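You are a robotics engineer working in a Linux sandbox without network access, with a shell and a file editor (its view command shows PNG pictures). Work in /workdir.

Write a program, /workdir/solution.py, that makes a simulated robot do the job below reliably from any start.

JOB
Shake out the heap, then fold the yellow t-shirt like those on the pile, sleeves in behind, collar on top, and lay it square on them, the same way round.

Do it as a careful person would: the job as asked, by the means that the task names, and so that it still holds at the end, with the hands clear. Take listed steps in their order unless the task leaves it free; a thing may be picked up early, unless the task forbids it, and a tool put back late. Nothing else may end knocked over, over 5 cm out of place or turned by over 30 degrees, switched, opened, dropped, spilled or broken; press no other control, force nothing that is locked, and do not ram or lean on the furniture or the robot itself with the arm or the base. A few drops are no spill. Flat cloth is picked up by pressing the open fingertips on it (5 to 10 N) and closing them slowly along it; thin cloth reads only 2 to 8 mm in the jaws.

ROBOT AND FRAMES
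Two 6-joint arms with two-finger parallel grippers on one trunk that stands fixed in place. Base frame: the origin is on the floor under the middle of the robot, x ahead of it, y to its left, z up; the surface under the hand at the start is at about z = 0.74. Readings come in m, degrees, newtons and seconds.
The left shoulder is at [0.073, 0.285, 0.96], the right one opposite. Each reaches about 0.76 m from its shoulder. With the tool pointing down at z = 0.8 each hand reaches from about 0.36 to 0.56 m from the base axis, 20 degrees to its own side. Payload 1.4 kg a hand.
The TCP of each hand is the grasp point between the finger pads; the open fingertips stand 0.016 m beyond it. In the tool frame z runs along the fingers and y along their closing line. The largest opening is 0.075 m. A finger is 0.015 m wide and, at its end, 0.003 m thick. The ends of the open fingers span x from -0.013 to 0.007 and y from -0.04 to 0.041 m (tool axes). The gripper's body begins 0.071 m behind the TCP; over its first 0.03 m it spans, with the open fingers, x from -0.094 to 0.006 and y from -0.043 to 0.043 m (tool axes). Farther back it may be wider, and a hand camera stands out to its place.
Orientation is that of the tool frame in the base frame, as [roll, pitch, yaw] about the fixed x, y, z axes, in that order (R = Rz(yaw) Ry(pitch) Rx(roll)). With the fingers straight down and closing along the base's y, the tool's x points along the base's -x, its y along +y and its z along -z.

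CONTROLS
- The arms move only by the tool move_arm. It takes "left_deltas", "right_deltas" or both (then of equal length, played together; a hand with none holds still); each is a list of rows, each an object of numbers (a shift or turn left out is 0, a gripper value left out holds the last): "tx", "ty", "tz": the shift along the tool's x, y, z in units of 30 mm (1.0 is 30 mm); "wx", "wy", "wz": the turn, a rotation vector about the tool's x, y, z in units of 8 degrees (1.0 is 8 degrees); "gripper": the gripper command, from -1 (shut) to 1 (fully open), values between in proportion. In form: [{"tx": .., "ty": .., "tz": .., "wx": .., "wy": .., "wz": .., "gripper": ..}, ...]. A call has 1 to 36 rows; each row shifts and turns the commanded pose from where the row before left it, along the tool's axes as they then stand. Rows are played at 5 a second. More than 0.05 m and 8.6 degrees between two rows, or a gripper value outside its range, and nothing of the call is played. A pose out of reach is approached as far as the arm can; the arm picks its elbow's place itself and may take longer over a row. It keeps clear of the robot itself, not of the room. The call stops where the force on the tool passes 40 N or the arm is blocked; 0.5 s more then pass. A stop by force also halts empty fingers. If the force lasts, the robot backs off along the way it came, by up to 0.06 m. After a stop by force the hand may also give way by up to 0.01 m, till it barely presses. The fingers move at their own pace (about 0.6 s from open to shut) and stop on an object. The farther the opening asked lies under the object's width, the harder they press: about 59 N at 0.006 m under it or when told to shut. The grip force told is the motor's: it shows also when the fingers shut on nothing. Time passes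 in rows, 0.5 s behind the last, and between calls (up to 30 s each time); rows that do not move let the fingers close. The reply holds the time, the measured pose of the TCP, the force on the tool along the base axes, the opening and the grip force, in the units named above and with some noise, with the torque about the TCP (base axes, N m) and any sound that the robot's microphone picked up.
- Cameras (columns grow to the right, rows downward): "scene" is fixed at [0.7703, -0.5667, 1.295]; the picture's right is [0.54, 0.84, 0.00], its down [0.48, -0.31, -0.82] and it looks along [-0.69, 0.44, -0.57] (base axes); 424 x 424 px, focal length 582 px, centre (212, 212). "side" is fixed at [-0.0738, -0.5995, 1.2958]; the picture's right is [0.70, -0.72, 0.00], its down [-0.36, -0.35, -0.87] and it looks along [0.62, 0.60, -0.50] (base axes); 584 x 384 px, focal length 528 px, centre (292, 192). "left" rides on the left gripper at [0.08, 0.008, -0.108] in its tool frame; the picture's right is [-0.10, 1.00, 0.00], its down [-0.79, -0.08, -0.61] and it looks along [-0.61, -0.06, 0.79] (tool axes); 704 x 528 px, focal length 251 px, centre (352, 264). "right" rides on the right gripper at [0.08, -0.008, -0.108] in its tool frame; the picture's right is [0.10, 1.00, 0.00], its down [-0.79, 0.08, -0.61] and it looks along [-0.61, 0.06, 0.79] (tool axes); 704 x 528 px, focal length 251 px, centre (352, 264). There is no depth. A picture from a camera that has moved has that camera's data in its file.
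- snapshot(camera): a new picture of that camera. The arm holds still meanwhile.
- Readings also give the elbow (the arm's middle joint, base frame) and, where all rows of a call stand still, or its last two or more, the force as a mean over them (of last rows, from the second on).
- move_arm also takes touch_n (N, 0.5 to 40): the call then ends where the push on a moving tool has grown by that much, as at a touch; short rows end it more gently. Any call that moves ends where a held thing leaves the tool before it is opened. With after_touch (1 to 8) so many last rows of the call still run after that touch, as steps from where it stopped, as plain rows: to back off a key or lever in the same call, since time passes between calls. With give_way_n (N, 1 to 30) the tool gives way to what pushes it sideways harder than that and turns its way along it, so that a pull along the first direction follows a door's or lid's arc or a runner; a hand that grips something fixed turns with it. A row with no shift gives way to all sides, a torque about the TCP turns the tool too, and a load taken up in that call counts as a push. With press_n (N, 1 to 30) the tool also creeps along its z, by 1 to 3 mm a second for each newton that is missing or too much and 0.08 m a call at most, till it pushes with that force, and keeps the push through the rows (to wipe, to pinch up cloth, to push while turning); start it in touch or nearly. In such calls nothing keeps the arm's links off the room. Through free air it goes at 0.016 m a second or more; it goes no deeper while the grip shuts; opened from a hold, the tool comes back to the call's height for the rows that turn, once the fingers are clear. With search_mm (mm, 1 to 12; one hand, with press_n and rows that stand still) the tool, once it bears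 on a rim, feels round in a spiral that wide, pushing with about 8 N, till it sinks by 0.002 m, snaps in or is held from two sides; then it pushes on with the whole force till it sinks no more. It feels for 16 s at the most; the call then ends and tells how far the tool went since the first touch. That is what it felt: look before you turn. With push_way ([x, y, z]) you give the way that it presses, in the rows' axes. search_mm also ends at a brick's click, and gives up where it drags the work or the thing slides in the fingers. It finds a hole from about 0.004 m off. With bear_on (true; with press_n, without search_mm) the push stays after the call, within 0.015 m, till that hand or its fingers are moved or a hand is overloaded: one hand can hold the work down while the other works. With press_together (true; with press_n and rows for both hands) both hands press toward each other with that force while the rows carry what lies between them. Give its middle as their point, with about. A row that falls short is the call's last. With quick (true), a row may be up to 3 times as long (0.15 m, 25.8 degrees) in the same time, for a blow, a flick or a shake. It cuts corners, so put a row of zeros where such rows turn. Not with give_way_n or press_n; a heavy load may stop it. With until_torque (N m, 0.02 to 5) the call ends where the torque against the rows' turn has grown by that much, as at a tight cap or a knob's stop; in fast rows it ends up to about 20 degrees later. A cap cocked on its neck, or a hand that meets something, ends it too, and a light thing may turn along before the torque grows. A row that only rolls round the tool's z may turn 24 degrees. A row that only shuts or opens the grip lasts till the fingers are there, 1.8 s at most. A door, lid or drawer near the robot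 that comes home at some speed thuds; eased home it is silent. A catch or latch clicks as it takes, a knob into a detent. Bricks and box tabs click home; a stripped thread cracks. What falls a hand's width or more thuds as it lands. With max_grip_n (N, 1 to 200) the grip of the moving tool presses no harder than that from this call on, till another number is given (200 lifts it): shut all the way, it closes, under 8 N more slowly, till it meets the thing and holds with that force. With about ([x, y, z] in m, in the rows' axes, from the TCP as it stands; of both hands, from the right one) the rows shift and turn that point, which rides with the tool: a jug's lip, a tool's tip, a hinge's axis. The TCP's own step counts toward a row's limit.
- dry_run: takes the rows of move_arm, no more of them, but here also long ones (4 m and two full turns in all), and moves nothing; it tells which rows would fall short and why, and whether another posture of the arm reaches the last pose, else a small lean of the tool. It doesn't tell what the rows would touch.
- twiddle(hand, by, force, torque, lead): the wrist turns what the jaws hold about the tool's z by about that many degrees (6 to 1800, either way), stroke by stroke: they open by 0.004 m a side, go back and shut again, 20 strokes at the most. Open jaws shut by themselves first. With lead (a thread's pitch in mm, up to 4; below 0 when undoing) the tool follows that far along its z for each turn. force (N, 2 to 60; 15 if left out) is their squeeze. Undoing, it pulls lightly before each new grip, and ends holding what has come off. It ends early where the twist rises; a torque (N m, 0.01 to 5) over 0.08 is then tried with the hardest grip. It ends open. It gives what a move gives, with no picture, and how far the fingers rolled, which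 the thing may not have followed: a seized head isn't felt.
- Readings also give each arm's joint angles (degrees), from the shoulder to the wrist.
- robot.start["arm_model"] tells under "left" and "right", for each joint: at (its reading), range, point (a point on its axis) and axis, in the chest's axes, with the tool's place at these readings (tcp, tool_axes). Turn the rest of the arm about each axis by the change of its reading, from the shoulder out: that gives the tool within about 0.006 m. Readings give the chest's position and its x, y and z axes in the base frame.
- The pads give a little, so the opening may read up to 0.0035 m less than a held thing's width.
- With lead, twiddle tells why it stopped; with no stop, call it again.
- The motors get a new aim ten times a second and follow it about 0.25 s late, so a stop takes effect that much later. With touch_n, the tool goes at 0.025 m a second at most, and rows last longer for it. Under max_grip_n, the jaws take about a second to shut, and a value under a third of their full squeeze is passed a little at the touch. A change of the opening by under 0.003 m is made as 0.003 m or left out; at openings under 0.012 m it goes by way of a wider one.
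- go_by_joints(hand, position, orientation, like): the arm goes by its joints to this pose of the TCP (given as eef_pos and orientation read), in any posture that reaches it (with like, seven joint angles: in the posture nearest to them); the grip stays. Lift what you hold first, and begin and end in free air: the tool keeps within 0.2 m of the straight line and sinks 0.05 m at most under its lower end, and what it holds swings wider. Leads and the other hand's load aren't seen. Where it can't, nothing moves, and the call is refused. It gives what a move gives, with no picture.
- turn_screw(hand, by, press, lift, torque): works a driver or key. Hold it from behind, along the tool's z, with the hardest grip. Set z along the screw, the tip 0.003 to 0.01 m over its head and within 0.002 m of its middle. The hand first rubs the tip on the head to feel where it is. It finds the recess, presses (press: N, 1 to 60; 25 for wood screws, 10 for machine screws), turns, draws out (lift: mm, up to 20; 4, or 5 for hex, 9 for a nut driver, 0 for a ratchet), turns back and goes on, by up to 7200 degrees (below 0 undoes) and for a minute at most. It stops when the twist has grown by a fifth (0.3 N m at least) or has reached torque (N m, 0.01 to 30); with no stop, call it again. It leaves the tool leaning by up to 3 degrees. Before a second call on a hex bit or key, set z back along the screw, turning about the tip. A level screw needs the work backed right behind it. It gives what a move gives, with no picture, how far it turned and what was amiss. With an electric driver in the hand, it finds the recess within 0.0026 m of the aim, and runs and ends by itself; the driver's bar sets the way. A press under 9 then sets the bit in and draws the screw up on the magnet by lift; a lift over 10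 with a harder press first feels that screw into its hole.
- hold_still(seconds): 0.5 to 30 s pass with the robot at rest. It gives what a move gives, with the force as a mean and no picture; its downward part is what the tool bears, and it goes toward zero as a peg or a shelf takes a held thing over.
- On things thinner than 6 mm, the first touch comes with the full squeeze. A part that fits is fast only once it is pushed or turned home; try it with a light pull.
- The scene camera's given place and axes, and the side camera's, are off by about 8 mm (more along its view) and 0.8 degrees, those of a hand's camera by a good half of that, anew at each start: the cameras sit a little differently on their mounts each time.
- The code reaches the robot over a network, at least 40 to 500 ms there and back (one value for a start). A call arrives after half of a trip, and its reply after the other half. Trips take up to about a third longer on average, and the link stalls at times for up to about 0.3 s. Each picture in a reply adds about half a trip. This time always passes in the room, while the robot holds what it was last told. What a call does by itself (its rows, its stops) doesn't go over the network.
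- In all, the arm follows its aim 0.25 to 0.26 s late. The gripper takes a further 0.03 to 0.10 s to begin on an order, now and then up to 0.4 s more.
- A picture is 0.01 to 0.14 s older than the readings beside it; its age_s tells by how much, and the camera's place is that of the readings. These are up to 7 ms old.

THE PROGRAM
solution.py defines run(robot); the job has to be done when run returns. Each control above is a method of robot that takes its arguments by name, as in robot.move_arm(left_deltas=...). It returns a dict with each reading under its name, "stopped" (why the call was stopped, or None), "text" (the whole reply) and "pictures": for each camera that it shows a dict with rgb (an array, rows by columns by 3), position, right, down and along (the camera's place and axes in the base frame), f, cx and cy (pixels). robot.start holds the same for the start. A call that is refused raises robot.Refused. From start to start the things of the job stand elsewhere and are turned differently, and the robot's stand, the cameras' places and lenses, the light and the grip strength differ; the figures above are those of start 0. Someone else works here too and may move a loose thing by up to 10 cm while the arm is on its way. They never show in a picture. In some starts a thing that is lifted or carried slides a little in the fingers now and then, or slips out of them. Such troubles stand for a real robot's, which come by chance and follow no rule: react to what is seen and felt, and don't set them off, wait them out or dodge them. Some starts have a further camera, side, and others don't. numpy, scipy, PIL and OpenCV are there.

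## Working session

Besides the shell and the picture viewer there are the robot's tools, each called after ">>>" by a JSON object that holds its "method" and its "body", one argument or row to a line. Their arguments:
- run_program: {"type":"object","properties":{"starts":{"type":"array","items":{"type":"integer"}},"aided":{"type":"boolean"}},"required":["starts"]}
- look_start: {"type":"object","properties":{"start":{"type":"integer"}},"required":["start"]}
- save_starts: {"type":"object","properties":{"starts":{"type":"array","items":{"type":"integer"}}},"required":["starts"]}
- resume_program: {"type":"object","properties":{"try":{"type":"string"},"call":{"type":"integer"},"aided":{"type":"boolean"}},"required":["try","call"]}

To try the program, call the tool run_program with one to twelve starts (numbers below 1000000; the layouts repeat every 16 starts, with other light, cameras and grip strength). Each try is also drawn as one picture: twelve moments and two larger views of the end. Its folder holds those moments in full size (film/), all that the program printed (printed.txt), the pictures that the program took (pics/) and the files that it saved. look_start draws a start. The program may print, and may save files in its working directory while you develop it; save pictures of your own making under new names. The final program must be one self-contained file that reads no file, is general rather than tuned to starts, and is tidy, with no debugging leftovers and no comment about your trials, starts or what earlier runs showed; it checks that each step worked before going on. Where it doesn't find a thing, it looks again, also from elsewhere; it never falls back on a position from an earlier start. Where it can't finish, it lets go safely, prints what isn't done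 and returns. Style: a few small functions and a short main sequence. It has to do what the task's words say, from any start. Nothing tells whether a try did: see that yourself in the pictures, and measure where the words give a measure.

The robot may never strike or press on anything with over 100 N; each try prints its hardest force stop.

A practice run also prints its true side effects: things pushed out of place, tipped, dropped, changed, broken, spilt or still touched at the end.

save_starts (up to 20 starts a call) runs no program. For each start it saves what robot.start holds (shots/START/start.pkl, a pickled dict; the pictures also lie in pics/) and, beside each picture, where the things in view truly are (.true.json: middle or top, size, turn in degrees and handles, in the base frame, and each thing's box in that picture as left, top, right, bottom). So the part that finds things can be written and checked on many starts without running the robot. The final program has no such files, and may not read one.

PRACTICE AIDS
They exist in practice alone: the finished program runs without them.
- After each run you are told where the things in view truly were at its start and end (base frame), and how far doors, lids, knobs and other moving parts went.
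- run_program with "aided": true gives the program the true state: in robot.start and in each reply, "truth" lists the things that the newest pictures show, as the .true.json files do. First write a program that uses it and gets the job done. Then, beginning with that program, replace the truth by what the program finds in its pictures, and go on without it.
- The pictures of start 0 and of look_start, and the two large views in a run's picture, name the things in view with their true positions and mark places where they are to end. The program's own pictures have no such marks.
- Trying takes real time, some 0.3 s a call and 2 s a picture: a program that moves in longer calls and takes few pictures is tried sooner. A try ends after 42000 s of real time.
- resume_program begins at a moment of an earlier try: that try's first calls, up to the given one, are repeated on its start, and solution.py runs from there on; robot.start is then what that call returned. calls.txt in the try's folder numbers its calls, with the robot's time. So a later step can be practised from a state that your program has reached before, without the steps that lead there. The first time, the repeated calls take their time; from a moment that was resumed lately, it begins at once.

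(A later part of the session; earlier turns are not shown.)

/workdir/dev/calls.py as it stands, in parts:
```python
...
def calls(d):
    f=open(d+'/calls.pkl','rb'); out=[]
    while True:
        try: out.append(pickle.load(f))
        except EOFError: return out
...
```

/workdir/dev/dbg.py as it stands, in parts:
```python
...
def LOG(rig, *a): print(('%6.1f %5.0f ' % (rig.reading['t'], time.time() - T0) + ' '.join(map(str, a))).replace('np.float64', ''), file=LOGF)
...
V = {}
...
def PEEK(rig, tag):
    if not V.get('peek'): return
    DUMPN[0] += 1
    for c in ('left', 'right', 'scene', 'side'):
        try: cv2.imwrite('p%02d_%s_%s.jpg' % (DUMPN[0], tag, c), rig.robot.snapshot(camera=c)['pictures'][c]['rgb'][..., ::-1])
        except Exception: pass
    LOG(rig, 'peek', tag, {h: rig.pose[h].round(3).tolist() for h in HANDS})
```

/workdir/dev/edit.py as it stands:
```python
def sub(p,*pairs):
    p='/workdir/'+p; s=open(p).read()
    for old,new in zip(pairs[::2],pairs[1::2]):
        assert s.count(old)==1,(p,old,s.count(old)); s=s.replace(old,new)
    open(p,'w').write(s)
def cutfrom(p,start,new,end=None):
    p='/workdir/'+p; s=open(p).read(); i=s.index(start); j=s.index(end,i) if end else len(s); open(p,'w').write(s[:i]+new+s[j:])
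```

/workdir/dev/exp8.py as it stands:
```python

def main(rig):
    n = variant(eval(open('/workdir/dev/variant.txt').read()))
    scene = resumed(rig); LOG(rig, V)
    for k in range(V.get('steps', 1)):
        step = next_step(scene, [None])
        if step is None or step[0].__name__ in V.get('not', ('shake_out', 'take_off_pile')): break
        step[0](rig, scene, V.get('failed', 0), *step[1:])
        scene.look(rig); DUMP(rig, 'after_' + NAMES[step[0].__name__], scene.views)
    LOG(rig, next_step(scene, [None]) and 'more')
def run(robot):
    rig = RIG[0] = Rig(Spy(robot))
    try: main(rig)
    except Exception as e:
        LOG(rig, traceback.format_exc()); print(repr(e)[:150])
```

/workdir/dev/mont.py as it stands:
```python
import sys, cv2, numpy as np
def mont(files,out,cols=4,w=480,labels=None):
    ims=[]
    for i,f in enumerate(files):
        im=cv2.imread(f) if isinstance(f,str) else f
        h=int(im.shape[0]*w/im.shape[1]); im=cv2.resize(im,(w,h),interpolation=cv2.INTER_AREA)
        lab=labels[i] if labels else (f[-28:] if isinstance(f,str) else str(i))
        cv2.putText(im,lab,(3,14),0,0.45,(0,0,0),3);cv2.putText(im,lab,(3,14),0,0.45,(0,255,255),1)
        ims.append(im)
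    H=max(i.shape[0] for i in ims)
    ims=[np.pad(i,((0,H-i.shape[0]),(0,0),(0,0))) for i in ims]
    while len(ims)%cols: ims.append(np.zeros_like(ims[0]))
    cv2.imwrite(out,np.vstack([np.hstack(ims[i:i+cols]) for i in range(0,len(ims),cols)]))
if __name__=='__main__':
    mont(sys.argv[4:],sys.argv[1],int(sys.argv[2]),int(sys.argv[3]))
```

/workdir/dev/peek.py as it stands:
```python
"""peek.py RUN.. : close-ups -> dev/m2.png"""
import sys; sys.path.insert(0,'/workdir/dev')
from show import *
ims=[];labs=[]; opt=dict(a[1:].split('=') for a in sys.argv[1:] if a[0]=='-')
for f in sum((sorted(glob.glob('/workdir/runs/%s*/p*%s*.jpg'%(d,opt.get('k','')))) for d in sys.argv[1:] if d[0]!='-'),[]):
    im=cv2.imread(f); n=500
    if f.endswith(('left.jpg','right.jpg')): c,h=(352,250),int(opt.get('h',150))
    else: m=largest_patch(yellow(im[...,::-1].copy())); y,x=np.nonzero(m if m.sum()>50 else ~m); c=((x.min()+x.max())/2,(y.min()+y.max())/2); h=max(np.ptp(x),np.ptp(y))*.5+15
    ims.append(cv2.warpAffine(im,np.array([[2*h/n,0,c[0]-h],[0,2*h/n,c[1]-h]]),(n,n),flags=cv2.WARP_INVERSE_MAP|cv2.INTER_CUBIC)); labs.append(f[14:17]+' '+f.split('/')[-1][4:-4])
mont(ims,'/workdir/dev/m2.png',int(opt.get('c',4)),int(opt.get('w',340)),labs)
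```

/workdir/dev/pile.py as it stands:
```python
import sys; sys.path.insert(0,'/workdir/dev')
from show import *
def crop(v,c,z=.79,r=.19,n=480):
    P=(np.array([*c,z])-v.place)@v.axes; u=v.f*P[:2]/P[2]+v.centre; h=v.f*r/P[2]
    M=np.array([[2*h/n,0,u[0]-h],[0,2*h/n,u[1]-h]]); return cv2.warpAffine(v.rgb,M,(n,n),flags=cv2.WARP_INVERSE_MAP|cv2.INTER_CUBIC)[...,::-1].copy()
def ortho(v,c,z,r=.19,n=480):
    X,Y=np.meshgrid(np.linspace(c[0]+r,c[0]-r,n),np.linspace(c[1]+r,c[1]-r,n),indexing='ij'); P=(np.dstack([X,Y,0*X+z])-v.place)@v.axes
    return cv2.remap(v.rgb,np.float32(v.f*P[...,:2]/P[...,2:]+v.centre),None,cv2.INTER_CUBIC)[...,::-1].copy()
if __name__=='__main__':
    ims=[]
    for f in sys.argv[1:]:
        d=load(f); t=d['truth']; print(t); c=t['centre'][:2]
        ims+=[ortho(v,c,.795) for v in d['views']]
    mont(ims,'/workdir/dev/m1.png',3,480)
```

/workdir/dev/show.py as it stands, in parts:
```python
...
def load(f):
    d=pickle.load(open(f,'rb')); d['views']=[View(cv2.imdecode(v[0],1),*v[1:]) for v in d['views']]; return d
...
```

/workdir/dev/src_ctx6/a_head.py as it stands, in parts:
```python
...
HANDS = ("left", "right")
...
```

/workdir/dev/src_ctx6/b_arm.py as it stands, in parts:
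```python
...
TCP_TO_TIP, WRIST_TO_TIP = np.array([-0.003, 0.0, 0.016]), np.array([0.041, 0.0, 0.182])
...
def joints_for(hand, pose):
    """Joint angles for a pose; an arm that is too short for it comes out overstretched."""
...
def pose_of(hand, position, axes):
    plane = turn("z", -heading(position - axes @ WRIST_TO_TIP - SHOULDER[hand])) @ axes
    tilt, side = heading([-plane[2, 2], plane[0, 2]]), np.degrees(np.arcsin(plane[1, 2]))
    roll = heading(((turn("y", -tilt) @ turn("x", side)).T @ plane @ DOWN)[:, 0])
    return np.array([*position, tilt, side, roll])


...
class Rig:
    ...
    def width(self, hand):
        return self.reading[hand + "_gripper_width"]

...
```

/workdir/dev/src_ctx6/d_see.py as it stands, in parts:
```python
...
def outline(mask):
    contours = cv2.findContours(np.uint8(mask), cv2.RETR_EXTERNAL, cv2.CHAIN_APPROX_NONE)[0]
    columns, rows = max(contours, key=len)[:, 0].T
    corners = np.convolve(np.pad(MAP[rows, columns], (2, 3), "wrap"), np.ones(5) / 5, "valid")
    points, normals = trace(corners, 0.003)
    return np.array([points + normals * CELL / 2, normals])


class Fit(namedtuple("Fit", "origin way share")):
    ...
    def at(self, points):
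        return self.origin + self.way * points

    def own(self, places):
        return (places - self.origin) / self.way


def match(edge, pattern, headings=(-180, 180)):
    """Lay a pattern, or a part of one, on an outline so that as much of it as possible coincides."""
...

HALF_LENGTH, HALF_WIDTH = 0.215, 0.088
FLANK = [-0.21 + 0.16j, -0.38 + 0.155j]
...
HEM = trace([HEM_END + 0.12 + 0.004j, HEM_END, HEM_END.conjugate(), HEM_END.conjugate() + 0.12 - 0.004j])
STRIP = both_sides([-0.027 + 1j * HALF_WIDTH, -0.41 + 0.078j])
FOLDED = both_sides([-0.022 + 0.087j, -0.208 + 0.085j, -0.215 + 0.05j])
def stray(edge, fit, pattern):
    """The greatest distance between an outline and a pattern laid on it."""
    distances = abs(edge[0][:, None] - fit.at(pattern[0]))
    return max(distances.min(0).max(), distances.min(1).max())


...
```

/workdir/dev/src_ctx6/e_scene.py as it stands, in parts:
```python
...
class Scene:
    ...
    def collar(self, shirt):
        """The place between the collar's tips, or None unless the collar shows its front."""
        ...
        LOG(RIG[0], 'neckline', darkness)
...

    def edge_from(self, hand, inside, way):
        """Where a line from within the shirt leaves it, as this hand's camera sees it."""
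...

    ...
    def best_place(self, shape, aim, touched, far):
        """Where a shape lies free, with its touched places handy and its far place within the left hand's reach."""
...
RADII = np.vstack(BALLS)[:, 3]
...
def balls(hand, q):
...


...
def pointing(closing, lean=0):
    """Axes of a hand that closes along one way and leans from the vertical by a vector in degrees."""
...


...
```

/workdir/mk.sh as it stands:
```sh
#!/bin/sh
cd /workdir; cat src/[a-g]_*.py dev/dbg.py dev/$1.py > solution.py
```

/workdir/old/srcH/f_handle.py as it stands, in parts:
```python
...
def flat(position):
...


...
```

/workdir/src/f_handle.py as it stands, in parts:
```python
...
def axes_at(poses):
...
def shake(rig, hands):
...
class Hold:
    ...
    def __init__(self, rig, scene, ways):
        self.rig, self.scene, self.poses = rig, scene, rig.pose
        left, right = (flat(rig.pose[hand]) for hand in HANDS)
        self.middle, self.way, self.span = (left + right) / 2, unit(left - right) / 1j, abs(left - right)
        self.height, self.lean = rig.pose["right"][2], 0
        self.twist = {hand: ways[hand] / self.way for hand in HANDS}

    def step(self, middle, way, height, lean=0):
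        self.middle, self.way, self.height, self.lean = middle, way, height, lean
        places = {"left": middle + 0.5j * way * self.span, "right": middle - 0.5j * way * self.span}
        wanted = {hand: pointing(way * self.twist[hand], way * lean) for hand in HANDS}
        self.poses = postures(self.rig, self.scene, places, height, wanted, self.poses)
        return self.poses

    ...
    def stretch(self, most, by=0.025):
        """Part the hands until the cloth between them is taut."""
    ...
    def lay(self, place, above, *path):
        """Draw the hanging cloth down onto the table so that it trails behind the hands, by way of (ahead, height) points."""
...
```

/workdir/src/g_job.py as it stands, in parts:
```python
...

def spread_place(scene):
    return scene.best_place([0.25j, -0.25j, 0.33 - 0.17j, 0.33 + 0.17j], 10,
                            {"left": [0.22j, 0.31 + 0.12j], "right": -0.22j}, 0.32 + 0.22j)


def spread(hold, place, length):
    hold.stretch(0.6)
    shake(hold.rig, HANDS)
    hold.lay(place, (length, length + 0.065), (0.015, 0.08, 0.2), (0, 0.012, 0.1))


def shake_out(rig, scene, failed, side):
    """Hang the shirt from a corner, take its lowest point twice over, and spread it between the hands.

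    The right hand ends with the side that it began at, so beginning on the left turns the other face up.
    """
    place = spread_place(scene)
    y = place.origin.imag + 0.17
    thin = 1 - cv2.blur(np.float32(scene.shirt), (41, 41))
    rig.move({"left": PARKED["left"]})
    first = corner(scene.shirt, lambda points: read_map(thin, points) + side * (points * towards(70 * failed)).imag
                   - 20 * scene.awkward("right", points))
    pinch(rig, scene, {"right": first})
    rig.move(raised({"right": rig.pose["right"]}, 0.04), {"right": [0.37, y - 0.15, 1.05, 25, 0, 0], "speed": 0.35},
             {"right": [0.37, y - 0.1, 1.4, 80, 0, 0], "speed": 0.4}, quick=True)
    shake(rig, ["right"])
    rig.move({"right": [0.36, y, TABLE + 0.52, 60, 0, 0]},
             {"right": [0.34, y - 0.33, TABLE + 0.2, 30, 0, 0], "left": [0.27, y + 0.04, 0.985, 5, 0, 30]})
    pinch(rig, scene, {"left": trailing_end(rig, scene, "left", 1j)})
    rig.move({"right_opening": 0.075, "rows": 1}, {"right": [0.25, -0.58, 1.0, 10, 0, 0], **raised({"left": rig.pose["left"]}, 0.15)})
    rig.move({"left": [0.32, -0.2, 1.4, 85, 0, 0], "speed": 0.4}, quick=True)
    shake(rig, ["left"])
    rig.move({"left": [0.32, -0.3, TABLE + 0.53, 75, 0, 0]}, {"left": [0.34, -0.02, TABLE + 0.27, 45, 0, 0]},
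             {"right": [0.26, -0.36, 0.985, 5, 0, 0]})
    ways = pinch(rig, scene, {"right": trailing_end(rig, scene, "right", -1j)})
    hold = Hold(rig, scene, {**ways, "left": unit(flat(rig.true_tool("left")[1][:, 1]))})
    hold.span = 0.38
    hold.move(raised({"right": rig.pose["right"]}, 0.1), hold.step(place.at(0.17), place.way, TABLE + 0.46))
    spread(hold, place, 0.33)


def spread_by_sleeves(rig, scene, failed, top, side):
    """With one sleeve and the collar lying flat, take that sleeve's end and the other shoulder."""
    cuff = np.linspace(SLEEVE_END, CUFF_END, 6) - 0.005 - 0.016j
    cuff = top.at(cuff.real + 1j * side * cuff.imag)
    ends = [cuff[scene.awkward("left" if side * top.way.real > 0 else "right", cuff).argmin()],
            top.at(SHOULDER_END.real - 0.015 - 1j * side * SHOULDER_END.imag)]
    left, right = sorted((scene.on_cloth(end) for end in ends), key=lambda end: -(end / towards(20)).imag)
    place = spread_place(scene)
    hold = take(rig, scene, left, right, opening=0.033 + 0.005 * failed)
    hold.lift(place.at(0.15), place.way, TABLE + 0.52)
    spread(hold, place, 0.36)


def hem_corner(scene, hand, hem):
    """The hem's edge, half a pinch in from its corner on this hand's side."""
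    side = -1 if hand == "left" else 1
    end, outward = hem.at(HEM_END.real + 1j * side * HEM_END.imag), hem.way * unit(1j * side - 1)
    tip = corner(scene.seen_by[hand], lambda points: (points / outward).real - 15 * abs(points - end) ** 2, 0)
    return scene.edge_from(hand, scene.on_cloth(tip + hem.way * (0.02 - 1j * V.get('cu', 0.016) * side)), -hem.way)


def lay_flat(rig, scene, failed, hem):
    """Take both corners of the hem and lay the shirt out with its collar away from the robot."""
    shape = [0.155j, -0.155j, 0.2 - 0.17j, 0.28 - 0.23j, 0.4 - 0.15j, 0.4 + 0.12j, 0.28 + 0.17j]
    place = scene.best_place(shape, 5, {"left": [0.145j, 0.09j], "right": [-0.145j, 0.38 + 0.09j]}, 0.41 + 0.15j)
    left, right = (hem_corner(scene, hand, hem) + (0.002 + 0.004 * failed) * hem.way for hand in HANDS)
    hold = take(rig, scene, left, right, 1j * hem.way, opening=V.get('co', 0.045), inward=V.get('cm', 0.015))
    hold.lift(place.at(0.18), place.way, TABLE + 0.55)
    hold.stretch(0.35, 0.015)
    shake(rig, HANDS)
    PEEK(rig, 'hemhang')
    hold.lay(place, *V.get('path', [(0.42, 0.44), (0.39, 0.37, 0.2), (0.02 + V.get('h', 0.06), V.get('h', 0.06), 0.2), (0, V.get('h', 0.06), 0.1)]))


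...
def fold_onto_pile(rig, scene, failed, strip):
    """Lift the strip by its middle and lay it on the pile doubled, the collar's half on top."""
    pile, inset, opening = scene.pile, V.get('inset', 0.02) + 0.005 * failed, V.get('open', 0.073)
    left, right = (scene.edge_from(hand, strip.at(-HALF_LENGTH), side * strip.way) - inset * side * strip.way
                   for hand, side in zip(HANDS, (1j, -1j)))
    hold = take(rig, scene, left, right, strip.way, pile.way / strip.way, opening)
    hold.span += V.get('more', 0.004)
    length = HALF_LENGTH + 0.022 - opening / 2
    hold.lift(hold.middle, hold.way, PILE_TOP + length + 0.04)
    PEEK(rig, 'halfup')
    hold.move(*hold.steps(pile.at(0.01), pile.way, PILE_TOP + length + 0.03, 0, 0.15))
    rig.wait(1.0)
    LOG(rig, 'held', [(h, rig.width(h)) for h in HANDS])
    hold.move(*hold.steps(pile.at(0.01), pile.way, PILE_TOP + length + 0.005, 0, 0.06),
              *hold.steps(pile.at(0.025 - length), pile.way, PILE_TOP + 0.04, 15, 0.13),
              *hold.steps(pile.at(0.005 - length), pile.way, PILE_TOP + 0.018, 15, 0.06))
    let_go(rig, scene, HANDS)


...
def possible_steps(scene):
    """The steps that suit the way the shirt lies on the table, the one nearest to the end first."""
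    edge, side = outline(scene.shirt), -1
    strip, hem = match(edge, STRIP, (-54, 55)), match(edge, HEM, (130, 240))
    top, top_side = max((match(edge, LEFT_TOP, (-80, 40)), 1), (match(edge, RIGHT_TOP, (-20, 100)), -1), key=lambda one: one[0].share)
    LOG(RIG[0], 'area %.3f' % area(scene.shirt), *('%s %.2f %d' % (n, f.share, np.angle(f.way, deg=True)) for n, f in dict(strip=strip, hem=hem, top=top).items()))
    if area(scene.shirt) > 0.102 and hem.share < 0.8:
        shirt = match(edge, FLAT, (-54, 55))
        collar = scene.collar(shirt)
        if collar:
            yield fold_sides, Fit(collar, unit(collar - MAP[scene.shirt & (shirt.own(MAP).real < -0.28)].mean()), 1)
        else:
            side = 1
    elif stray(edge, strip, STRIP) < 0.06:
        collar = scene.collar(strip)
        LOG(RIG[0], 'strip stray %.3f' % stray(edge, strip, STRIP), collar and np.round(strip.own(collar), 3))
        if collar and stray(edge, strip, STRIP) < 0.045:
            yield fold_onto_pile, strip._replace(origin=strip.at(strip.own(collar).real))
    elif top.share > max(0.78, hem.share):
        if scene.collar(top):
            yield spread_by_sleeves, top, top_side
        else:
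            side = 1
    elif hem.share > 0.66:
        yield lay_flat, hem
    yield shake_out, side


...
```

View /workdir/dev/m1.png

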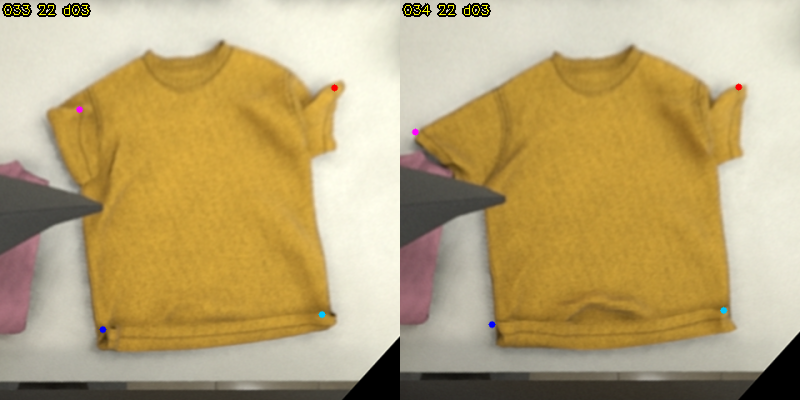

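```bash
cd /workdir && python3 - <<'E'
exec(open('dev/edit.py').read())
cutfrom('src/g_job.py','def spread_place','','def shake_out')
sub('src/g_job.py',
"""    place = spread_place(scene)
    y =""","""    place = scene.best_place([0.25j, -0.25j, 0.33 - 0.17j, 0.33 + 0.17j], 10, {"left": [0.22j, 0.31 + 0.12j], "right": -0.22j}, 0.32 + 0.22j)
    y =""",
"    spread(hold, place, 0.33)\n","""    hold.stretch(0.6)
    shake(rig, HANDS)
    hold.lay(place, (0.33, 0.395), (0.015, 0.08, 0.2), (0, 0.012, 0.1))
""",
"""    place = spread_place(scene)
    hold = take""","""    place = scene.best_place([0.16j, -0.16j, 0.33 - 0.22j, 0.33 + 0.22j], 5,
                             {"left": [-0.02 + 0.14j, 0.3 + 0.19j], "right": [-0.02 - 0.14j, 0.3 - 0.19j]}, 0.3 + 0.19j)
    hold = take""",
"    spread(hold, place, 0.36)\n","""    hold.stretch(0.6)
    shake(rig, HANDS)
    hold.lay(place._replace(origin=place.at(0.04j * side)), (-0.02, 0.41), (0, 0.35, 0.2), (0.28, 0.07, 0.2), (0.3, 0.035, 0.1))
""",
"(0.002 + 0.004 * failed) * hem.way","((V.get('ci', 0.01) if hem.way.real > 0 else 0.002) + 0.004 * failed) * hem.way",
"[(0.42, 0.44), (0.39, 0.37, 0.2), (0.02 + V.get('h', 0.06), V.get('h', 0.06), 0.2), (0, V.get('h', 0.06), 0.1)]","[(0.42, 0.44), (0.39, 0.37, 0.2), (0.04, 0.03, 0.2), (0, 0.012, 0.1)]")
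sub('dev/exp8.py',"        if step is None or","        if V.get('near') == k: step = lay_flat, match(outline(scene.shirt), HEM, (-54, 55)); LOG(rig, step[1])\n        if step is None or")
E
cat > dev/variant.txt <<'E'
{35: dict(steps=3, peek=1, hi=.052, su=.086, half=[.075,.077]), 36: dict(steps=4, near=1, peek=1, su=.086, half=[.075,.077])}
E
./mk.sh exp8; dev/dry.sh -v | grep sleeve;  grep "after_shake" runs/025_start26/log.txt | cut -c1-50
```

```text
0 sleeveR sim 30 cpu 1.9 place (0.27-0.26j) 5 cost 0.004 (0.02, 'room1-2', 'call', 12, [0.52, -0.05, 0.83, 14.17, 12.46, -94.77], [0.56, -0.51, 0.83, 24.07, -0.86, -33.79])  
1 sleeveR sim 32 cpu 1.8 place (0.25-0.16j) 0 cost 0.004 (0.025, 'room1-3', 'call', 12, [0.52, 0.03, 0.83, 12.87, 10.52, -73.98], [0.52, -0.43, 0.82, 46.91, -11.55, -5.91])  
3 sleeveR sim 29 cpu 2.2 place (0.26-0.25j) 5 cost 0.003 (0.009, 'room1-3', 'call', 12, [0.49, -0.04, 0.85, 10.89, 11.07, -77.64], [0.53, -0.5, 0.85, 25.32, -3.43, -20.41])  
5 sleeveR sim 31 cpu 1.8 place (0.24-0.23j) 0 cost 0.003 (0.015, 'room1-3', 'call', 12, [0.5, -0.04, 0.84, 24.99, 10.55, -73.19], [0.5, -0.51, 0.84, 37.86, -0.33, -14.77])  
6 sleeveR sim 31 cpu 2.1 place (0.24-0.23j) 0 cost 0.003 (0.014, 'room1-3', 'call', 12, [0.53, -0.04, 0.81, 18.15, 11.82, -78.3], [0.53, -0.5, 0.81, 29.81, -12.71, -16.86])  
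8 sleeveR sim 30 cpu 2.1 place (0.24-0.23j) 0 cost 0.003 (0.009, 'room1-3', 'call', 12, [0.47, -0.04, 0.86, 10.05, 10.64, -70.09], [0.48, -0.5, 0.86, 24.78, 0.15, -18.53])  
10 sleeveR sim 31 cpu 2.0 place (0.26-0.22j) 5 cost 0.002 (0.01, 'room1-3', 'call', 12, [0.48, -0.01, 0.86, 9.87, 11.2, -72.1], [0.52, -0.47, 0.86, 29.24, -11.87, -13.94])  
11 sleeveR sim 31 cpu 2.1 place (0.24-0.24j) 0 cost 0.003 (0.016, 'room1-3', 'call', 12, [0.54, -0.05, 0.79, 16.26, 12.09, -83.67], [0.54, -0.52, 0.79, 38.29, -7.88, -21.19])  
14 sleeveR sim 30 cpu 2.0 place (0.28-0.35j) 14 cost 0.010 (0.009, 'room1-3', 'call', 12, [0.44, -0.11, 0.88, 26.74, 8.42, -79.7], [0.56, -0.56, 0.88, 39.75, -0.98, -15.65])  
 111.1  1195 d04_after_shake call 63 open 0.6 own 
```

>>> {"method": "resume_program", "body": {
  "try": "025_start22",
  "call": 62,
  "aided": true
}}

```text
start 22: the program ran to its end; ended at 195 s after 48 calls; force stops 0; side effects: none; picture: runs/035_start22/film.png
truly, at the start (base frame, m): yellow t-shirt middle [0.366, -0.305, 0.772], its own corners (two of the hem, then the upper outer ends) [[0.37, -0.384, 0.741], [0.362, -0.312, 0.741], [0.464, -0.255, 0.741], [0.289, -0.36, 0.741]], the middle of its top edge [0.388, -0.221, 0.745], 21% lying open; folded pink t-shirt middle [0.34, 0.098, 0.771], turned -97.0 degrees; folded blue t-shirt middle [0.35, 0.094, 0.75], turned -100.0 degrees
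truly, at the end (base frame, m): yellow t-shirt middle [0.419, -0.22, 0.752], its own corners (two of the hem, then the upper outer ends) [[0.276, -0.14, 0.742], [0.231, -0.273, 0.751], [0.512, -0.209, 0.741], [0.521, -0.282, 0.748]], the middle of its top edge [0.6, -0.255, 0.742], 42% lying open; folded pink t-shirt middle [0.34, 0.098, 0.771], turned -97.0 degrees; folded blue t-shirt middle [0.35, 0.094, 0.75], turned -100.0 degrees
```

>>> {"method": "resume_program", "body": {
  "try": "025_start26",
  "call": 62,
  "aided": true
}}

```text
start 26: the program ran to its end; ended at 164 s after 25 calls; force stops 0; side effects: none; picture: runs/036_start26/film.png
truly, at the start (base frame, m): yellow t-shirt middle [0.388, -0.257, 0.774], its own corners (two of the hem, then the upper outer ends) [[0.432, -0.265, 0.741], [0.382, -0.285, 0.742], [0.273, -0.267, 0.741], [0.428, -0.2, 0.741]], the middle of its top edge [0.359, -0.257, 0.796], 18% lying open; folded pink t-shirt middle [0.364, 0.12, 0.771], turned -58.0 degrees; folded blue t-shirt middle [0.37, 0.125, 0.75], turned -60.0 degrees
truly, at the end (base frame, m): yellow t-shirt middle [0.491, -0.201, 0.749], its own corners (two of the hem, then the upper outer ends) [[0.266, -0.053, 0.743], [0.318, -0.351, 0.742], [0.622, -0.385, 0.741], [0.594, 0.024, 0.747]], the middle of its top edge [0.602, -0.205, 0.742], 73% lying open; folded pink t-shirt middle [0.364, 0.12, 0.771], turned -58.0 degrees; folded blue t-shirt middle [0.37, 0.125, 0.75], turned -60.0 degrees
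Interrupted('left hand out of reach, approached as far as the arm can: row 26 (row 26: the arm would meet the other arm; short by 0.02 m and 1.0 degre
```

```bash
cd /workdir; python3 dev/tri.py 035 036 '-k=sleeves|flat|sides|pile' -c=4 -w=360; grep -hE "Error|stray|Fit" runs/03[56]*/log.txt | cut -c1-200
```

```text
035 22 d03 flat 3.8/4.1 len 395 way5 (603,-180)
035 22 d05 sides 3.5/4.3 len 412 way-7 None [(68,-88),(78,-82),(80,-54)]
036 26 d02 sleeves 2.2/4.4 len 326 way-1 (597,-217)
036_start26 <run_path>.Interrupted: left hand out of reach, approached as far as the arm can: row 26 (row 26: the arm woul
 194.8   388 strip stray 0.030 None
 194.8   388 strip stray 0.030 None
 154.0   682 Fit(origin=np.complex128(0.6897913616904537-0.16130912002999837j), way=np.complex128(0.9934325530903283+0.1144192399049749j), share=(0.8318787050985657))
```

View /workdir/dev/m1.png

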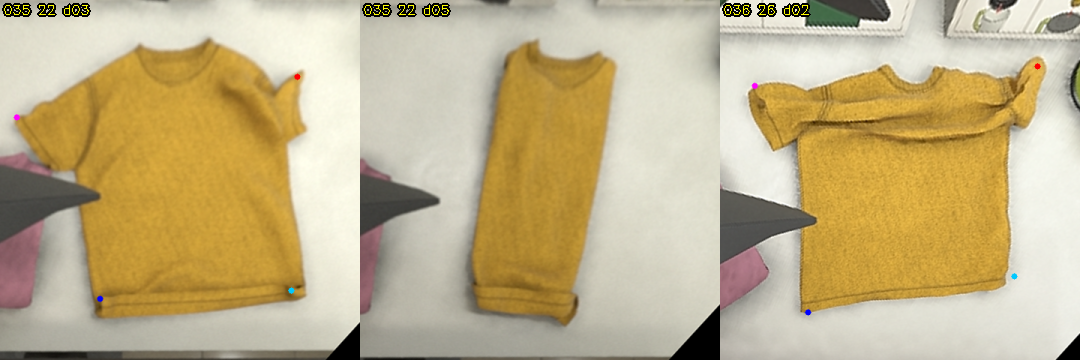

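```bash
cd /workdir && tail -25 runs/036*/log.txt | grep -v "^ *File\|~~\|\^^" | cut -c1-200; cat > dev/lastcall.py <<'E'
"""lastcall.py RUNDIR: poses and modelled clearance along calls that fell short"""
import sys,glob,pickle,re; sys.path.insert(0,'/workdir/dev')
from show import *
exec(open('/workdir/src/e_scene.py').read())
d=glob.glob('/workdir/runs/%s*'%sys.argv[1])[0]; fh=open(d+'/calls.pkl','rb'); L=[]
try:
    while 1: L.append(pickle.load(fh))
except Exception: pass
for a,c in zip(L,L[1:]):
    if 'out of reach' not in c[3]['text'] and not c[3].get('stopped'): continue
    line=[l for l in c[3]['text'].splitlines() if 'out of reach' in l]; print(c[0],c[3]['t'],c[3].get('stopped'),[l[:200] for l in line]); n=int(re.search(r'row (\d+)',line[0]).group(1)) if line else len(c[2]['left_deltas'])
    S={h:(a[4][h][0]-a[4][h][1]@TCP_TO_TIP,a[4][h][1]) for h in HANDS}
    for i in range(len(c[2]['left_deltas'])):
        P={}
        for h in HANDS:
            w=c[2][h+'_deltas'][i]; p,A=S[h]; p=p+A@np.array([w['tx'],w['ty'],w['tz']])*.03; A=A@Rotation.from_rotvec(np.array([w['wx'],w['wy'],w['wz']])*8,degrees=True).as_matrix(); S[h]=p,A; P[h]=pose_of(h,p+A@TCP_TO_TIP,A)
        l,r=(balls(h,joints_for(h,P[h])) for h in HANDS); B=np.linalg.norm(l[:,None]-r,axis=2)-RADII[:,None]-RADII
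        if n-3<=i+1<=n+2: print(i+1,*(P[h].round(2).tolist() for h in HANDS),round(B.min(),3),divmod(int(B.argmin()),16),*(joints_for(h,P[h]).round().astype(int).tolist() for h in HANDS if '-j' in sys.argv))
E
python3 dev/lastcall.py 036; python3 dev/lastcall.py 025_start23 -j
```

```text
 154.0   682 neckline [0.019 0.08  0.09 ]
 154.0   682 Fit(origin=np.complex128(0.6897913616904537-0.16130912002999837j), way=np.complex128(0.9934325530903283+0.1144192399049749j), share=(0.8318787050985657))
 154.0   682 strained False [0.292-0.332j 0.263-0.069j] 0.728 277 1.5 [  5.532   2.267 -70.366 -12.88   12.734  -6.304]
 162.3   688 Traceback (most recent call last):
    try: main(rig)
    step[0](rig, scene, V.get('failed', 0), *step[1:])
    hold = take(rig, scene, left, right, 1j * hem.way, opening=V.get('co', 0.045), inward=V.get('cm', 0.015))
    return Hold(rig, scene, pinch(rig, scene, {"left": left, "right": right}, closing, turning, opening, inward))
    rig.move(*travel(rig, scene, top, opening), *way_down, {**raised(poses, -0.009), "rows": 2})
    self.interrupt(self.reading["stopped"] or short[0])
    raise Interrupted(reason)
<run_path>.Interrupted: left hand out of reach, approached as far as the arm can: row 26 (row 26: the arm would meet the other arm; short by 0.02 m and 1.0 degrees)

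22 161.2 None ['left hand out of reach, approached as far as the arm can: row 26 (row 26: the arm would meet the other arm; short by 0.02 m and 1.0 degrees)', 'right hand out of reach, approached as far as the arm can: row 26 (row 26: the arm would meet the other arm; short by 0.009 m and 3.0 degrees)']
23 [0.31, -0.07, 0.94, 42.05, 5.66, 2.11] [0.29, -0.21, 0.96, 3.28, 19.32, -73.27] 0.065 (12, 14)
24 [0.31, -0.1, 0.93, 44.18, 6.25, 2.17] [0.29, -0.19, 0.95, 1.33, 18.81, -70.28] 0.027 (7, 14)
25 [0.31, -0.14, 0.93, 46.32, 6.83, 2.24] [0.29, -0.17, 0.94, -0.62, 18.31, -67.29] -0.009 (7, 14)
26 [0.31, -0.17, 0.92, 48.46, 7.41, 2.3] [0.29, -0.15, 0.92, -2.57, 17.8, -64.3] -0.059 (8, 8)
27 [0.31, -0.2, 0.91, 50.59, 7.99, 2.36] [0.28, -0.13, 0.91, -4.52, 17.3, -61.31] -0.043 (13, 14)
28 [0.31, -0.23, 0.9, 52.73, 8.57, 2.42] [0.28, -0.11, 0.9, -6.47, 16.79, -58.32] -0.043 (6, 14)
131 288.8 None ["right hand out of reach, approached as far as the arm can: row 7 (row 7: the arm can't take that pose from this posture; short by 0.005 m and 0.0 degrees)"]
4 [0.3, 0.32, 1.06, 16.49, -1.69, -1.52] [0.37, -0.2, 1.39, 83.24, 0.06, -3.35] 0.406 (3, 3) [7, -10, 92, 81, -2, -2] [17, -5, 36, 66, 0, -3]
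5 [0.3, 0.32, 1.06, 16.49, -1.69, -1.52] [0.37, -0.2, 1.28, 83.27, 0.06, -3.35] 0.419 (3, 6) [7, -10, 92, 81, -2, -2] [17, -31, 93, 35, 0, -3]
6 [0.3, 0.32, 1.06, 16.49, -1.69, -1.52] [0.37, -0.2, 1.28, 83.27, 0.06, -3.35] 0.419 (3, 6) [7, -10, 92, 81, -2, -2] [17, -31, 93, 35, 0, -3]
7 [0.3, 0.32, 1.06, 16.49, -1.69, -1.52] [0.37, -0.2, 1.39, 83.24, 0.06, -3.35] 0.406 (3, 3) [7, -10, 92, 81, -2, -2] [17, -5, 36, 66, 0, -3]
8 [0.3, 0.32, 1.06, 16.49, -1.69, -1.52] [0.37, -0.2, 1.39, 83.24, 0.06, -3.35] 0.406 (3, 3) [7, -10, 92, 81, -2, -2] [17, -5, 36, 66, 0, -3]
```

```bash
cd /workdir && python3 - <<'E'
exec(open('dev/edit.py').read())
sub('src/g_job.py','    side = -1 if hand == "left" else 1\n','    side = np.sign(hem.way.real) * (1 if hand == "left" else -1)\n',
"""        collar = scene.collar(strip)
        LOG(RIG[0], 'strip stray %.3f' % stray(edge, strip, STRIP), collar and np.round(strip.own(collar), 3))
        if collar and stray(edge, strip, STRIP) < 0.045:
            yield fold_onto_pile, strip._replace(origin=strip.at(strip.own(collar).real))
""","""        LOG(RIG[0], 'strip stray %.3f' % stray(edge, strip, STRIP))
        if stray(edge, strip, STRIP) < 0.045:
            yield fold_onto_pile, strip._replace(origin=scene.edge_from("right", strip.at(-0.1), strip.way) + 0.011 * strip.way)
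""","y - 0.1, 1.4, 80","y - 0.1, 1.37, 80","[0.32, -0.2, 1.4, 85, 0, 0]","[0.32, -0.2, 1.4, 85, 0, 0]")
sub('src/d_see.py',"HALF_LENGTH, HALF_WIDTH = 0.215, 0.088","HALF_LENGTH, HALF_WIDTH = 0.215, 0.079","-0.41 + 0.078j","-0.42 + 0.075j")
E
cat > dev/variant.txt <<'E'
{37: dict(steps=4, near=1, peek=1, su=.086, half=[.075,.077])}
E
./mk.sh exp8
```

```text
(no output)
```

>>> {"method": "resume_program", "body": {
  "try": "025_start26",
  "call": 62,
  "aided": true
}}

```text
start 26: the program ran to its end; ended at 277 s after 80 calls; force stops 0; side effects: none; picture: runs/037_start26/film.png
truly, at the start (base frame, m): yellow t-shirt middle [0.388, -0.257, 0.774], its own corners (two of the hem, then the upper outer ends) [[0.432, -0.265, 0.741], [0.382, -0.285, 0.742], [0.273, -0.267, 0.741], [0.428, -0.2, 0.741]], the middle of its top edge [0.359, -0.257, 0.796], 18% lying open; folded pink t-shirt middle [0.364, 0.12, 0.771], turned -58.0 degrees; folded blue t-shirt middle [0.37, 0.125, 0.75], turned -60.0 degrees
truly, at the end (base frame, m): yellow t-shirt middle [0.353, 0.114, 0.796], its own corners (two of the hem, then the upper outer ends) [[0.362, 0.248, 0.742], [0.446, 0.135, 0.788], [0.366, 0.194, 0.791], [0.418, 0.102, 0.814]], the middle of its top edge [0.45, 0.155, 0.784], 28% lying open; folded pink t-shirt middle [0.364, 0.12, 0.771], turned -58.0 degrees; folded blue t-shirt middle [0.37, 0.125, 0.75], turned -60.0 degrees
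```

```bash
cd /workdir; python3 dev/tri.py 037 '-k=sleeves|flat|sides|pile' -c=4 -w=360; grep -hE "Error|stray|area" runs/037*/log.txt | cut -c1-200
```

```text
037 26 d02 sleeves 3.0/4.4 len 339 way1 None
037 26 d05 flat 3.3/4.4 len 425 way-2 (635,-224)
037 26 d07 sides 3.7/4.1 len 428 way-9 (630,-265) [(84,-65),(85,-68),(85,-68)]
037 26 d09 pile 6.3/7.0 [(105,-94),(100,-94),(89,-87)] ends -221 3 W199 fill0.83 hemz [0.742,0.788] top 0.824
 111.1     5 area 0.084 strip 0.27 -37 hem 0.63 178 top 0.96 -29
 152.2   219 area 0.107 strip 0.35 6 hem 0.67 -169 top 0.61 25
 199.2   413 area 0.132 strip 0.43 0 hem 0.52 172 top 0.66 10
 238.2   596 area 0.062 strip 0.92 -9 hem 0.67 -100 top 0.56 94
 238.2   596 strip stray 0.013
 276.8   853 pile stray 0.019
```

View /workdir/dev/m1.png

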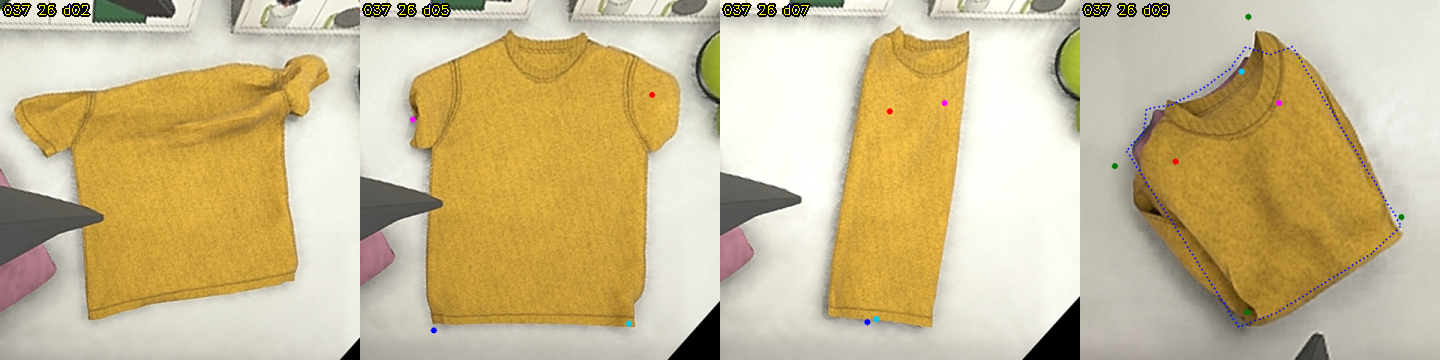

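```bash
cd /workdir && python3 - <<'E'
exec(open('dev/edit.py').read())
sub('src/f_handle.py',"        self.twist = {hand: ways[hand] / self.way for hand in HANDS}\n","""        self.twist = {hand: ways[hand] / self.way for hand in HANDS}
        self.sideways = dict.fromkeys(HANDS, 0)

    def lean_in(self, degrees):
        \"\"\"From now on, point the fingers this much farther toward each other than they are.\"\"\"
        for (hand, axes), side in zip(axes_at(self.poses).items(), (-1, 1)):
            self.sideways[hand] = np.degrees(np.arcsin((flat(axes[:, 2]) / self.way).imag)) + side * degrees
""","pointing(way * self.twist[hand], way * lean)","pointing(way * self.twist[hand], way * (lean + 1j * self.sideways[hand]))")
sub('src/g_job.py',"    hold.span += V.get('more', 0.004)\n","    hold.span += V.get('more', 0.004)\n    hold.lean_in(V.get('in', 15))\n","    PEEK(rig, 'halfup')\n","","    LOG(rig, 'held', [(h, rig.width(h)) for h in HANDS])\n","    PEEK(rig, 'halfhang')\n")
E
cat > dev/variant.txt <<'E'
{38: {'peek':1, 'in':5}, 39: {'peek':1, 'in':25}}
E
./mk.sh exp8; dev/dry.sh | grep pile; grep after_sides runs/037*/log.txt | cut -c1-50; grep -E " 238\.[0-9] s" runs/037*/calls.txt; head -2 runs/037*/calls.txt
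```

```text
 238.2   596 d07_after_sides call 64 open 0.44 own
125 238.2 s move_arm
126 238.3 s snapshot
1 0.1 s snapshot
2 0.2 s snapshot
```

>>> {"method": "resume_program", "body": {
  "try": "037_start26",
  "call": 125,
  "aided": true
}}

```text
start 26: the program ran to its end; ended at 277 s after 16 calls; force stops 0; side effects: none; picture: runs/038_start26/film.png
truly, at the start (base frame, m): yellow t-shirt middle [0.388, -0.257, 0.774], its own corners (two of the hem, then the upper outer ends) [[0.432, -0.265, 0.741], [0.382, -0.285, 0.742], [0.273, -0.267, 0.741], [0.428, -0.2, 0.741]], the middle of its top edge [0.359, -0.257, 0.796], 18% lying open; folded pink t-shirt middle [0.364, 0.12, 0.771], turned -58.0 degrees; folded blue t-shirt middle [0.37, 0.125, 0.75], turned -60.0 degrees
truly, at the end (base frame, m): yellow t-shirt middle [0.354, 0.116, 0.797], its own corners (two of the hem, then the upper outer ends) [[0.394, 0.228, 0.794], [0.457, 0.147, 0.792], [0.342, 0.187, 0.792], [0.429, 0.116, 0.808]], the middle of its top edge [0.445, 0.165, 0.795], 25% lying open; folded pink t-shirt middle [0.364, 0.12, 0.771], turned -58.0 degrees; folded blue t-shirt middle [0.37, 0.125, 0.75], turned -60.0 degrees
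```

>>> {"method": "resume_program", "body": {
  "try": "037_start26",
  "call": 125,
  "aided": true
}}

```text
start 26: the program ran to its end; ended at 277 s after 16 calls; force stops 0; side effects: none; picture: runs/039_start26/film.png
truly, at the start (base frame, m): yellow t-shirt middle [0.388, -0.257, 0.774], its own corners (two of the hem, then the upper outer ends) [[0.432, -0.265, 0.741], [0.382, -0.285, 0.742], [0.273, -0.267, 0.741], [0.428, -0.2, 0.741]], the middle of its top edge [0.359, -0.257, 0.796], 18% lying open; folded pink t-shirt middle [0.364, 0.12, 0.771], turned -58.0 degrees; folded blue t-shirt middle [0.37, 0.125, 0.75], turned -60.0 degrees
truly, at the end (base frame, m): yellow t-shirt middle [0.35, 0.117, 0.801], its own corners (two of the hem, then the upper outer ends) [[0.421, 0.2, 0.788], [0.448, 0.148, 0.791], [0.355, 0.163, 0.79], [0.421, 0.123, 0.817]], the middle of its top edge [0.434, 0.169, 0.796], 23% lying open; folded pink t-shirt middle [0.364, 0.12, 0.771], turned -58.0 degrees; folded blue t-shirt middle [0.37, 0.125, 0.75], turned -60.0 degrees
```

```bash
cd /workdir; python3 dev/tri.py 038 039 -c=4 -w=360; grep -hE "Error|stray|peek half|pressed" runs/03[89]*/log.txt | cut -c1-200; python3 dev/peek.py 038 039 -h=260 -w=300; python3 -c "
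import cv2,numpy as np
a,b=cv2.imread('dev/m1.png'),cv2.imread('dev/m2.png'); w=max(a.shape[1],b.shape[1]); cv2.imwrite('dev/m1.png',np.vstack([np.pad(i,((0,0),(0,w-i.shape[1]),(0,0))) for i in (a,b)]))"
```

```text
038 26 d02 pile 5.9/6.7 [(94,-91),(88,-89),(79,-85)] ends -217 4 W185 fill0.85 hemz [0.794,0.792] top 0.826
039 26 d02 pile 6.3/7.0 [(100,-75),(87,-72),(74,-74)] ends -218 6 W175 fill0.80 hemz [0.788,0.791] top 0.834
 238.2   489 strip stray 0.013
 245.4   503 pressed {'left': ((15.6), 3.1, [0.43, -0.164, 0.74, 22.322, -18.245, -37.564]), 'right': ((9.8), 7.3, [0.411, -0.276, 0.74, 1.832, 10.47, -99.998])}
 258.8   642 peek halfhang {'left': [0.419, 0.23, 1.012, 21.799, -25.308, -37.369], 'right': [0.481, 0.13, 1.012, 30.356, 21.902, -111.518]}
 276.6   711 pile stray 0.011
 238.2     6 strip stray 0.013
 245.6    23 pressed {'left': ((15.6), 3.7, [0.43, -0.164, 0.74, 22.322, -18.245, -37.564]), 'right': ((10.0), 6.4, [0.411, -0.276, 0.74, 1.832, 10.47, -99.998])}
 258.7   179 peek halfhang {'left': [0.419, 0.23, 1.012, 29.701, -46.18, -41.516], 'right': [0.481, 0.13, 1.012, 28.79, 38.231, -111.514]}
 276.4   282 pile stray 0.024
```

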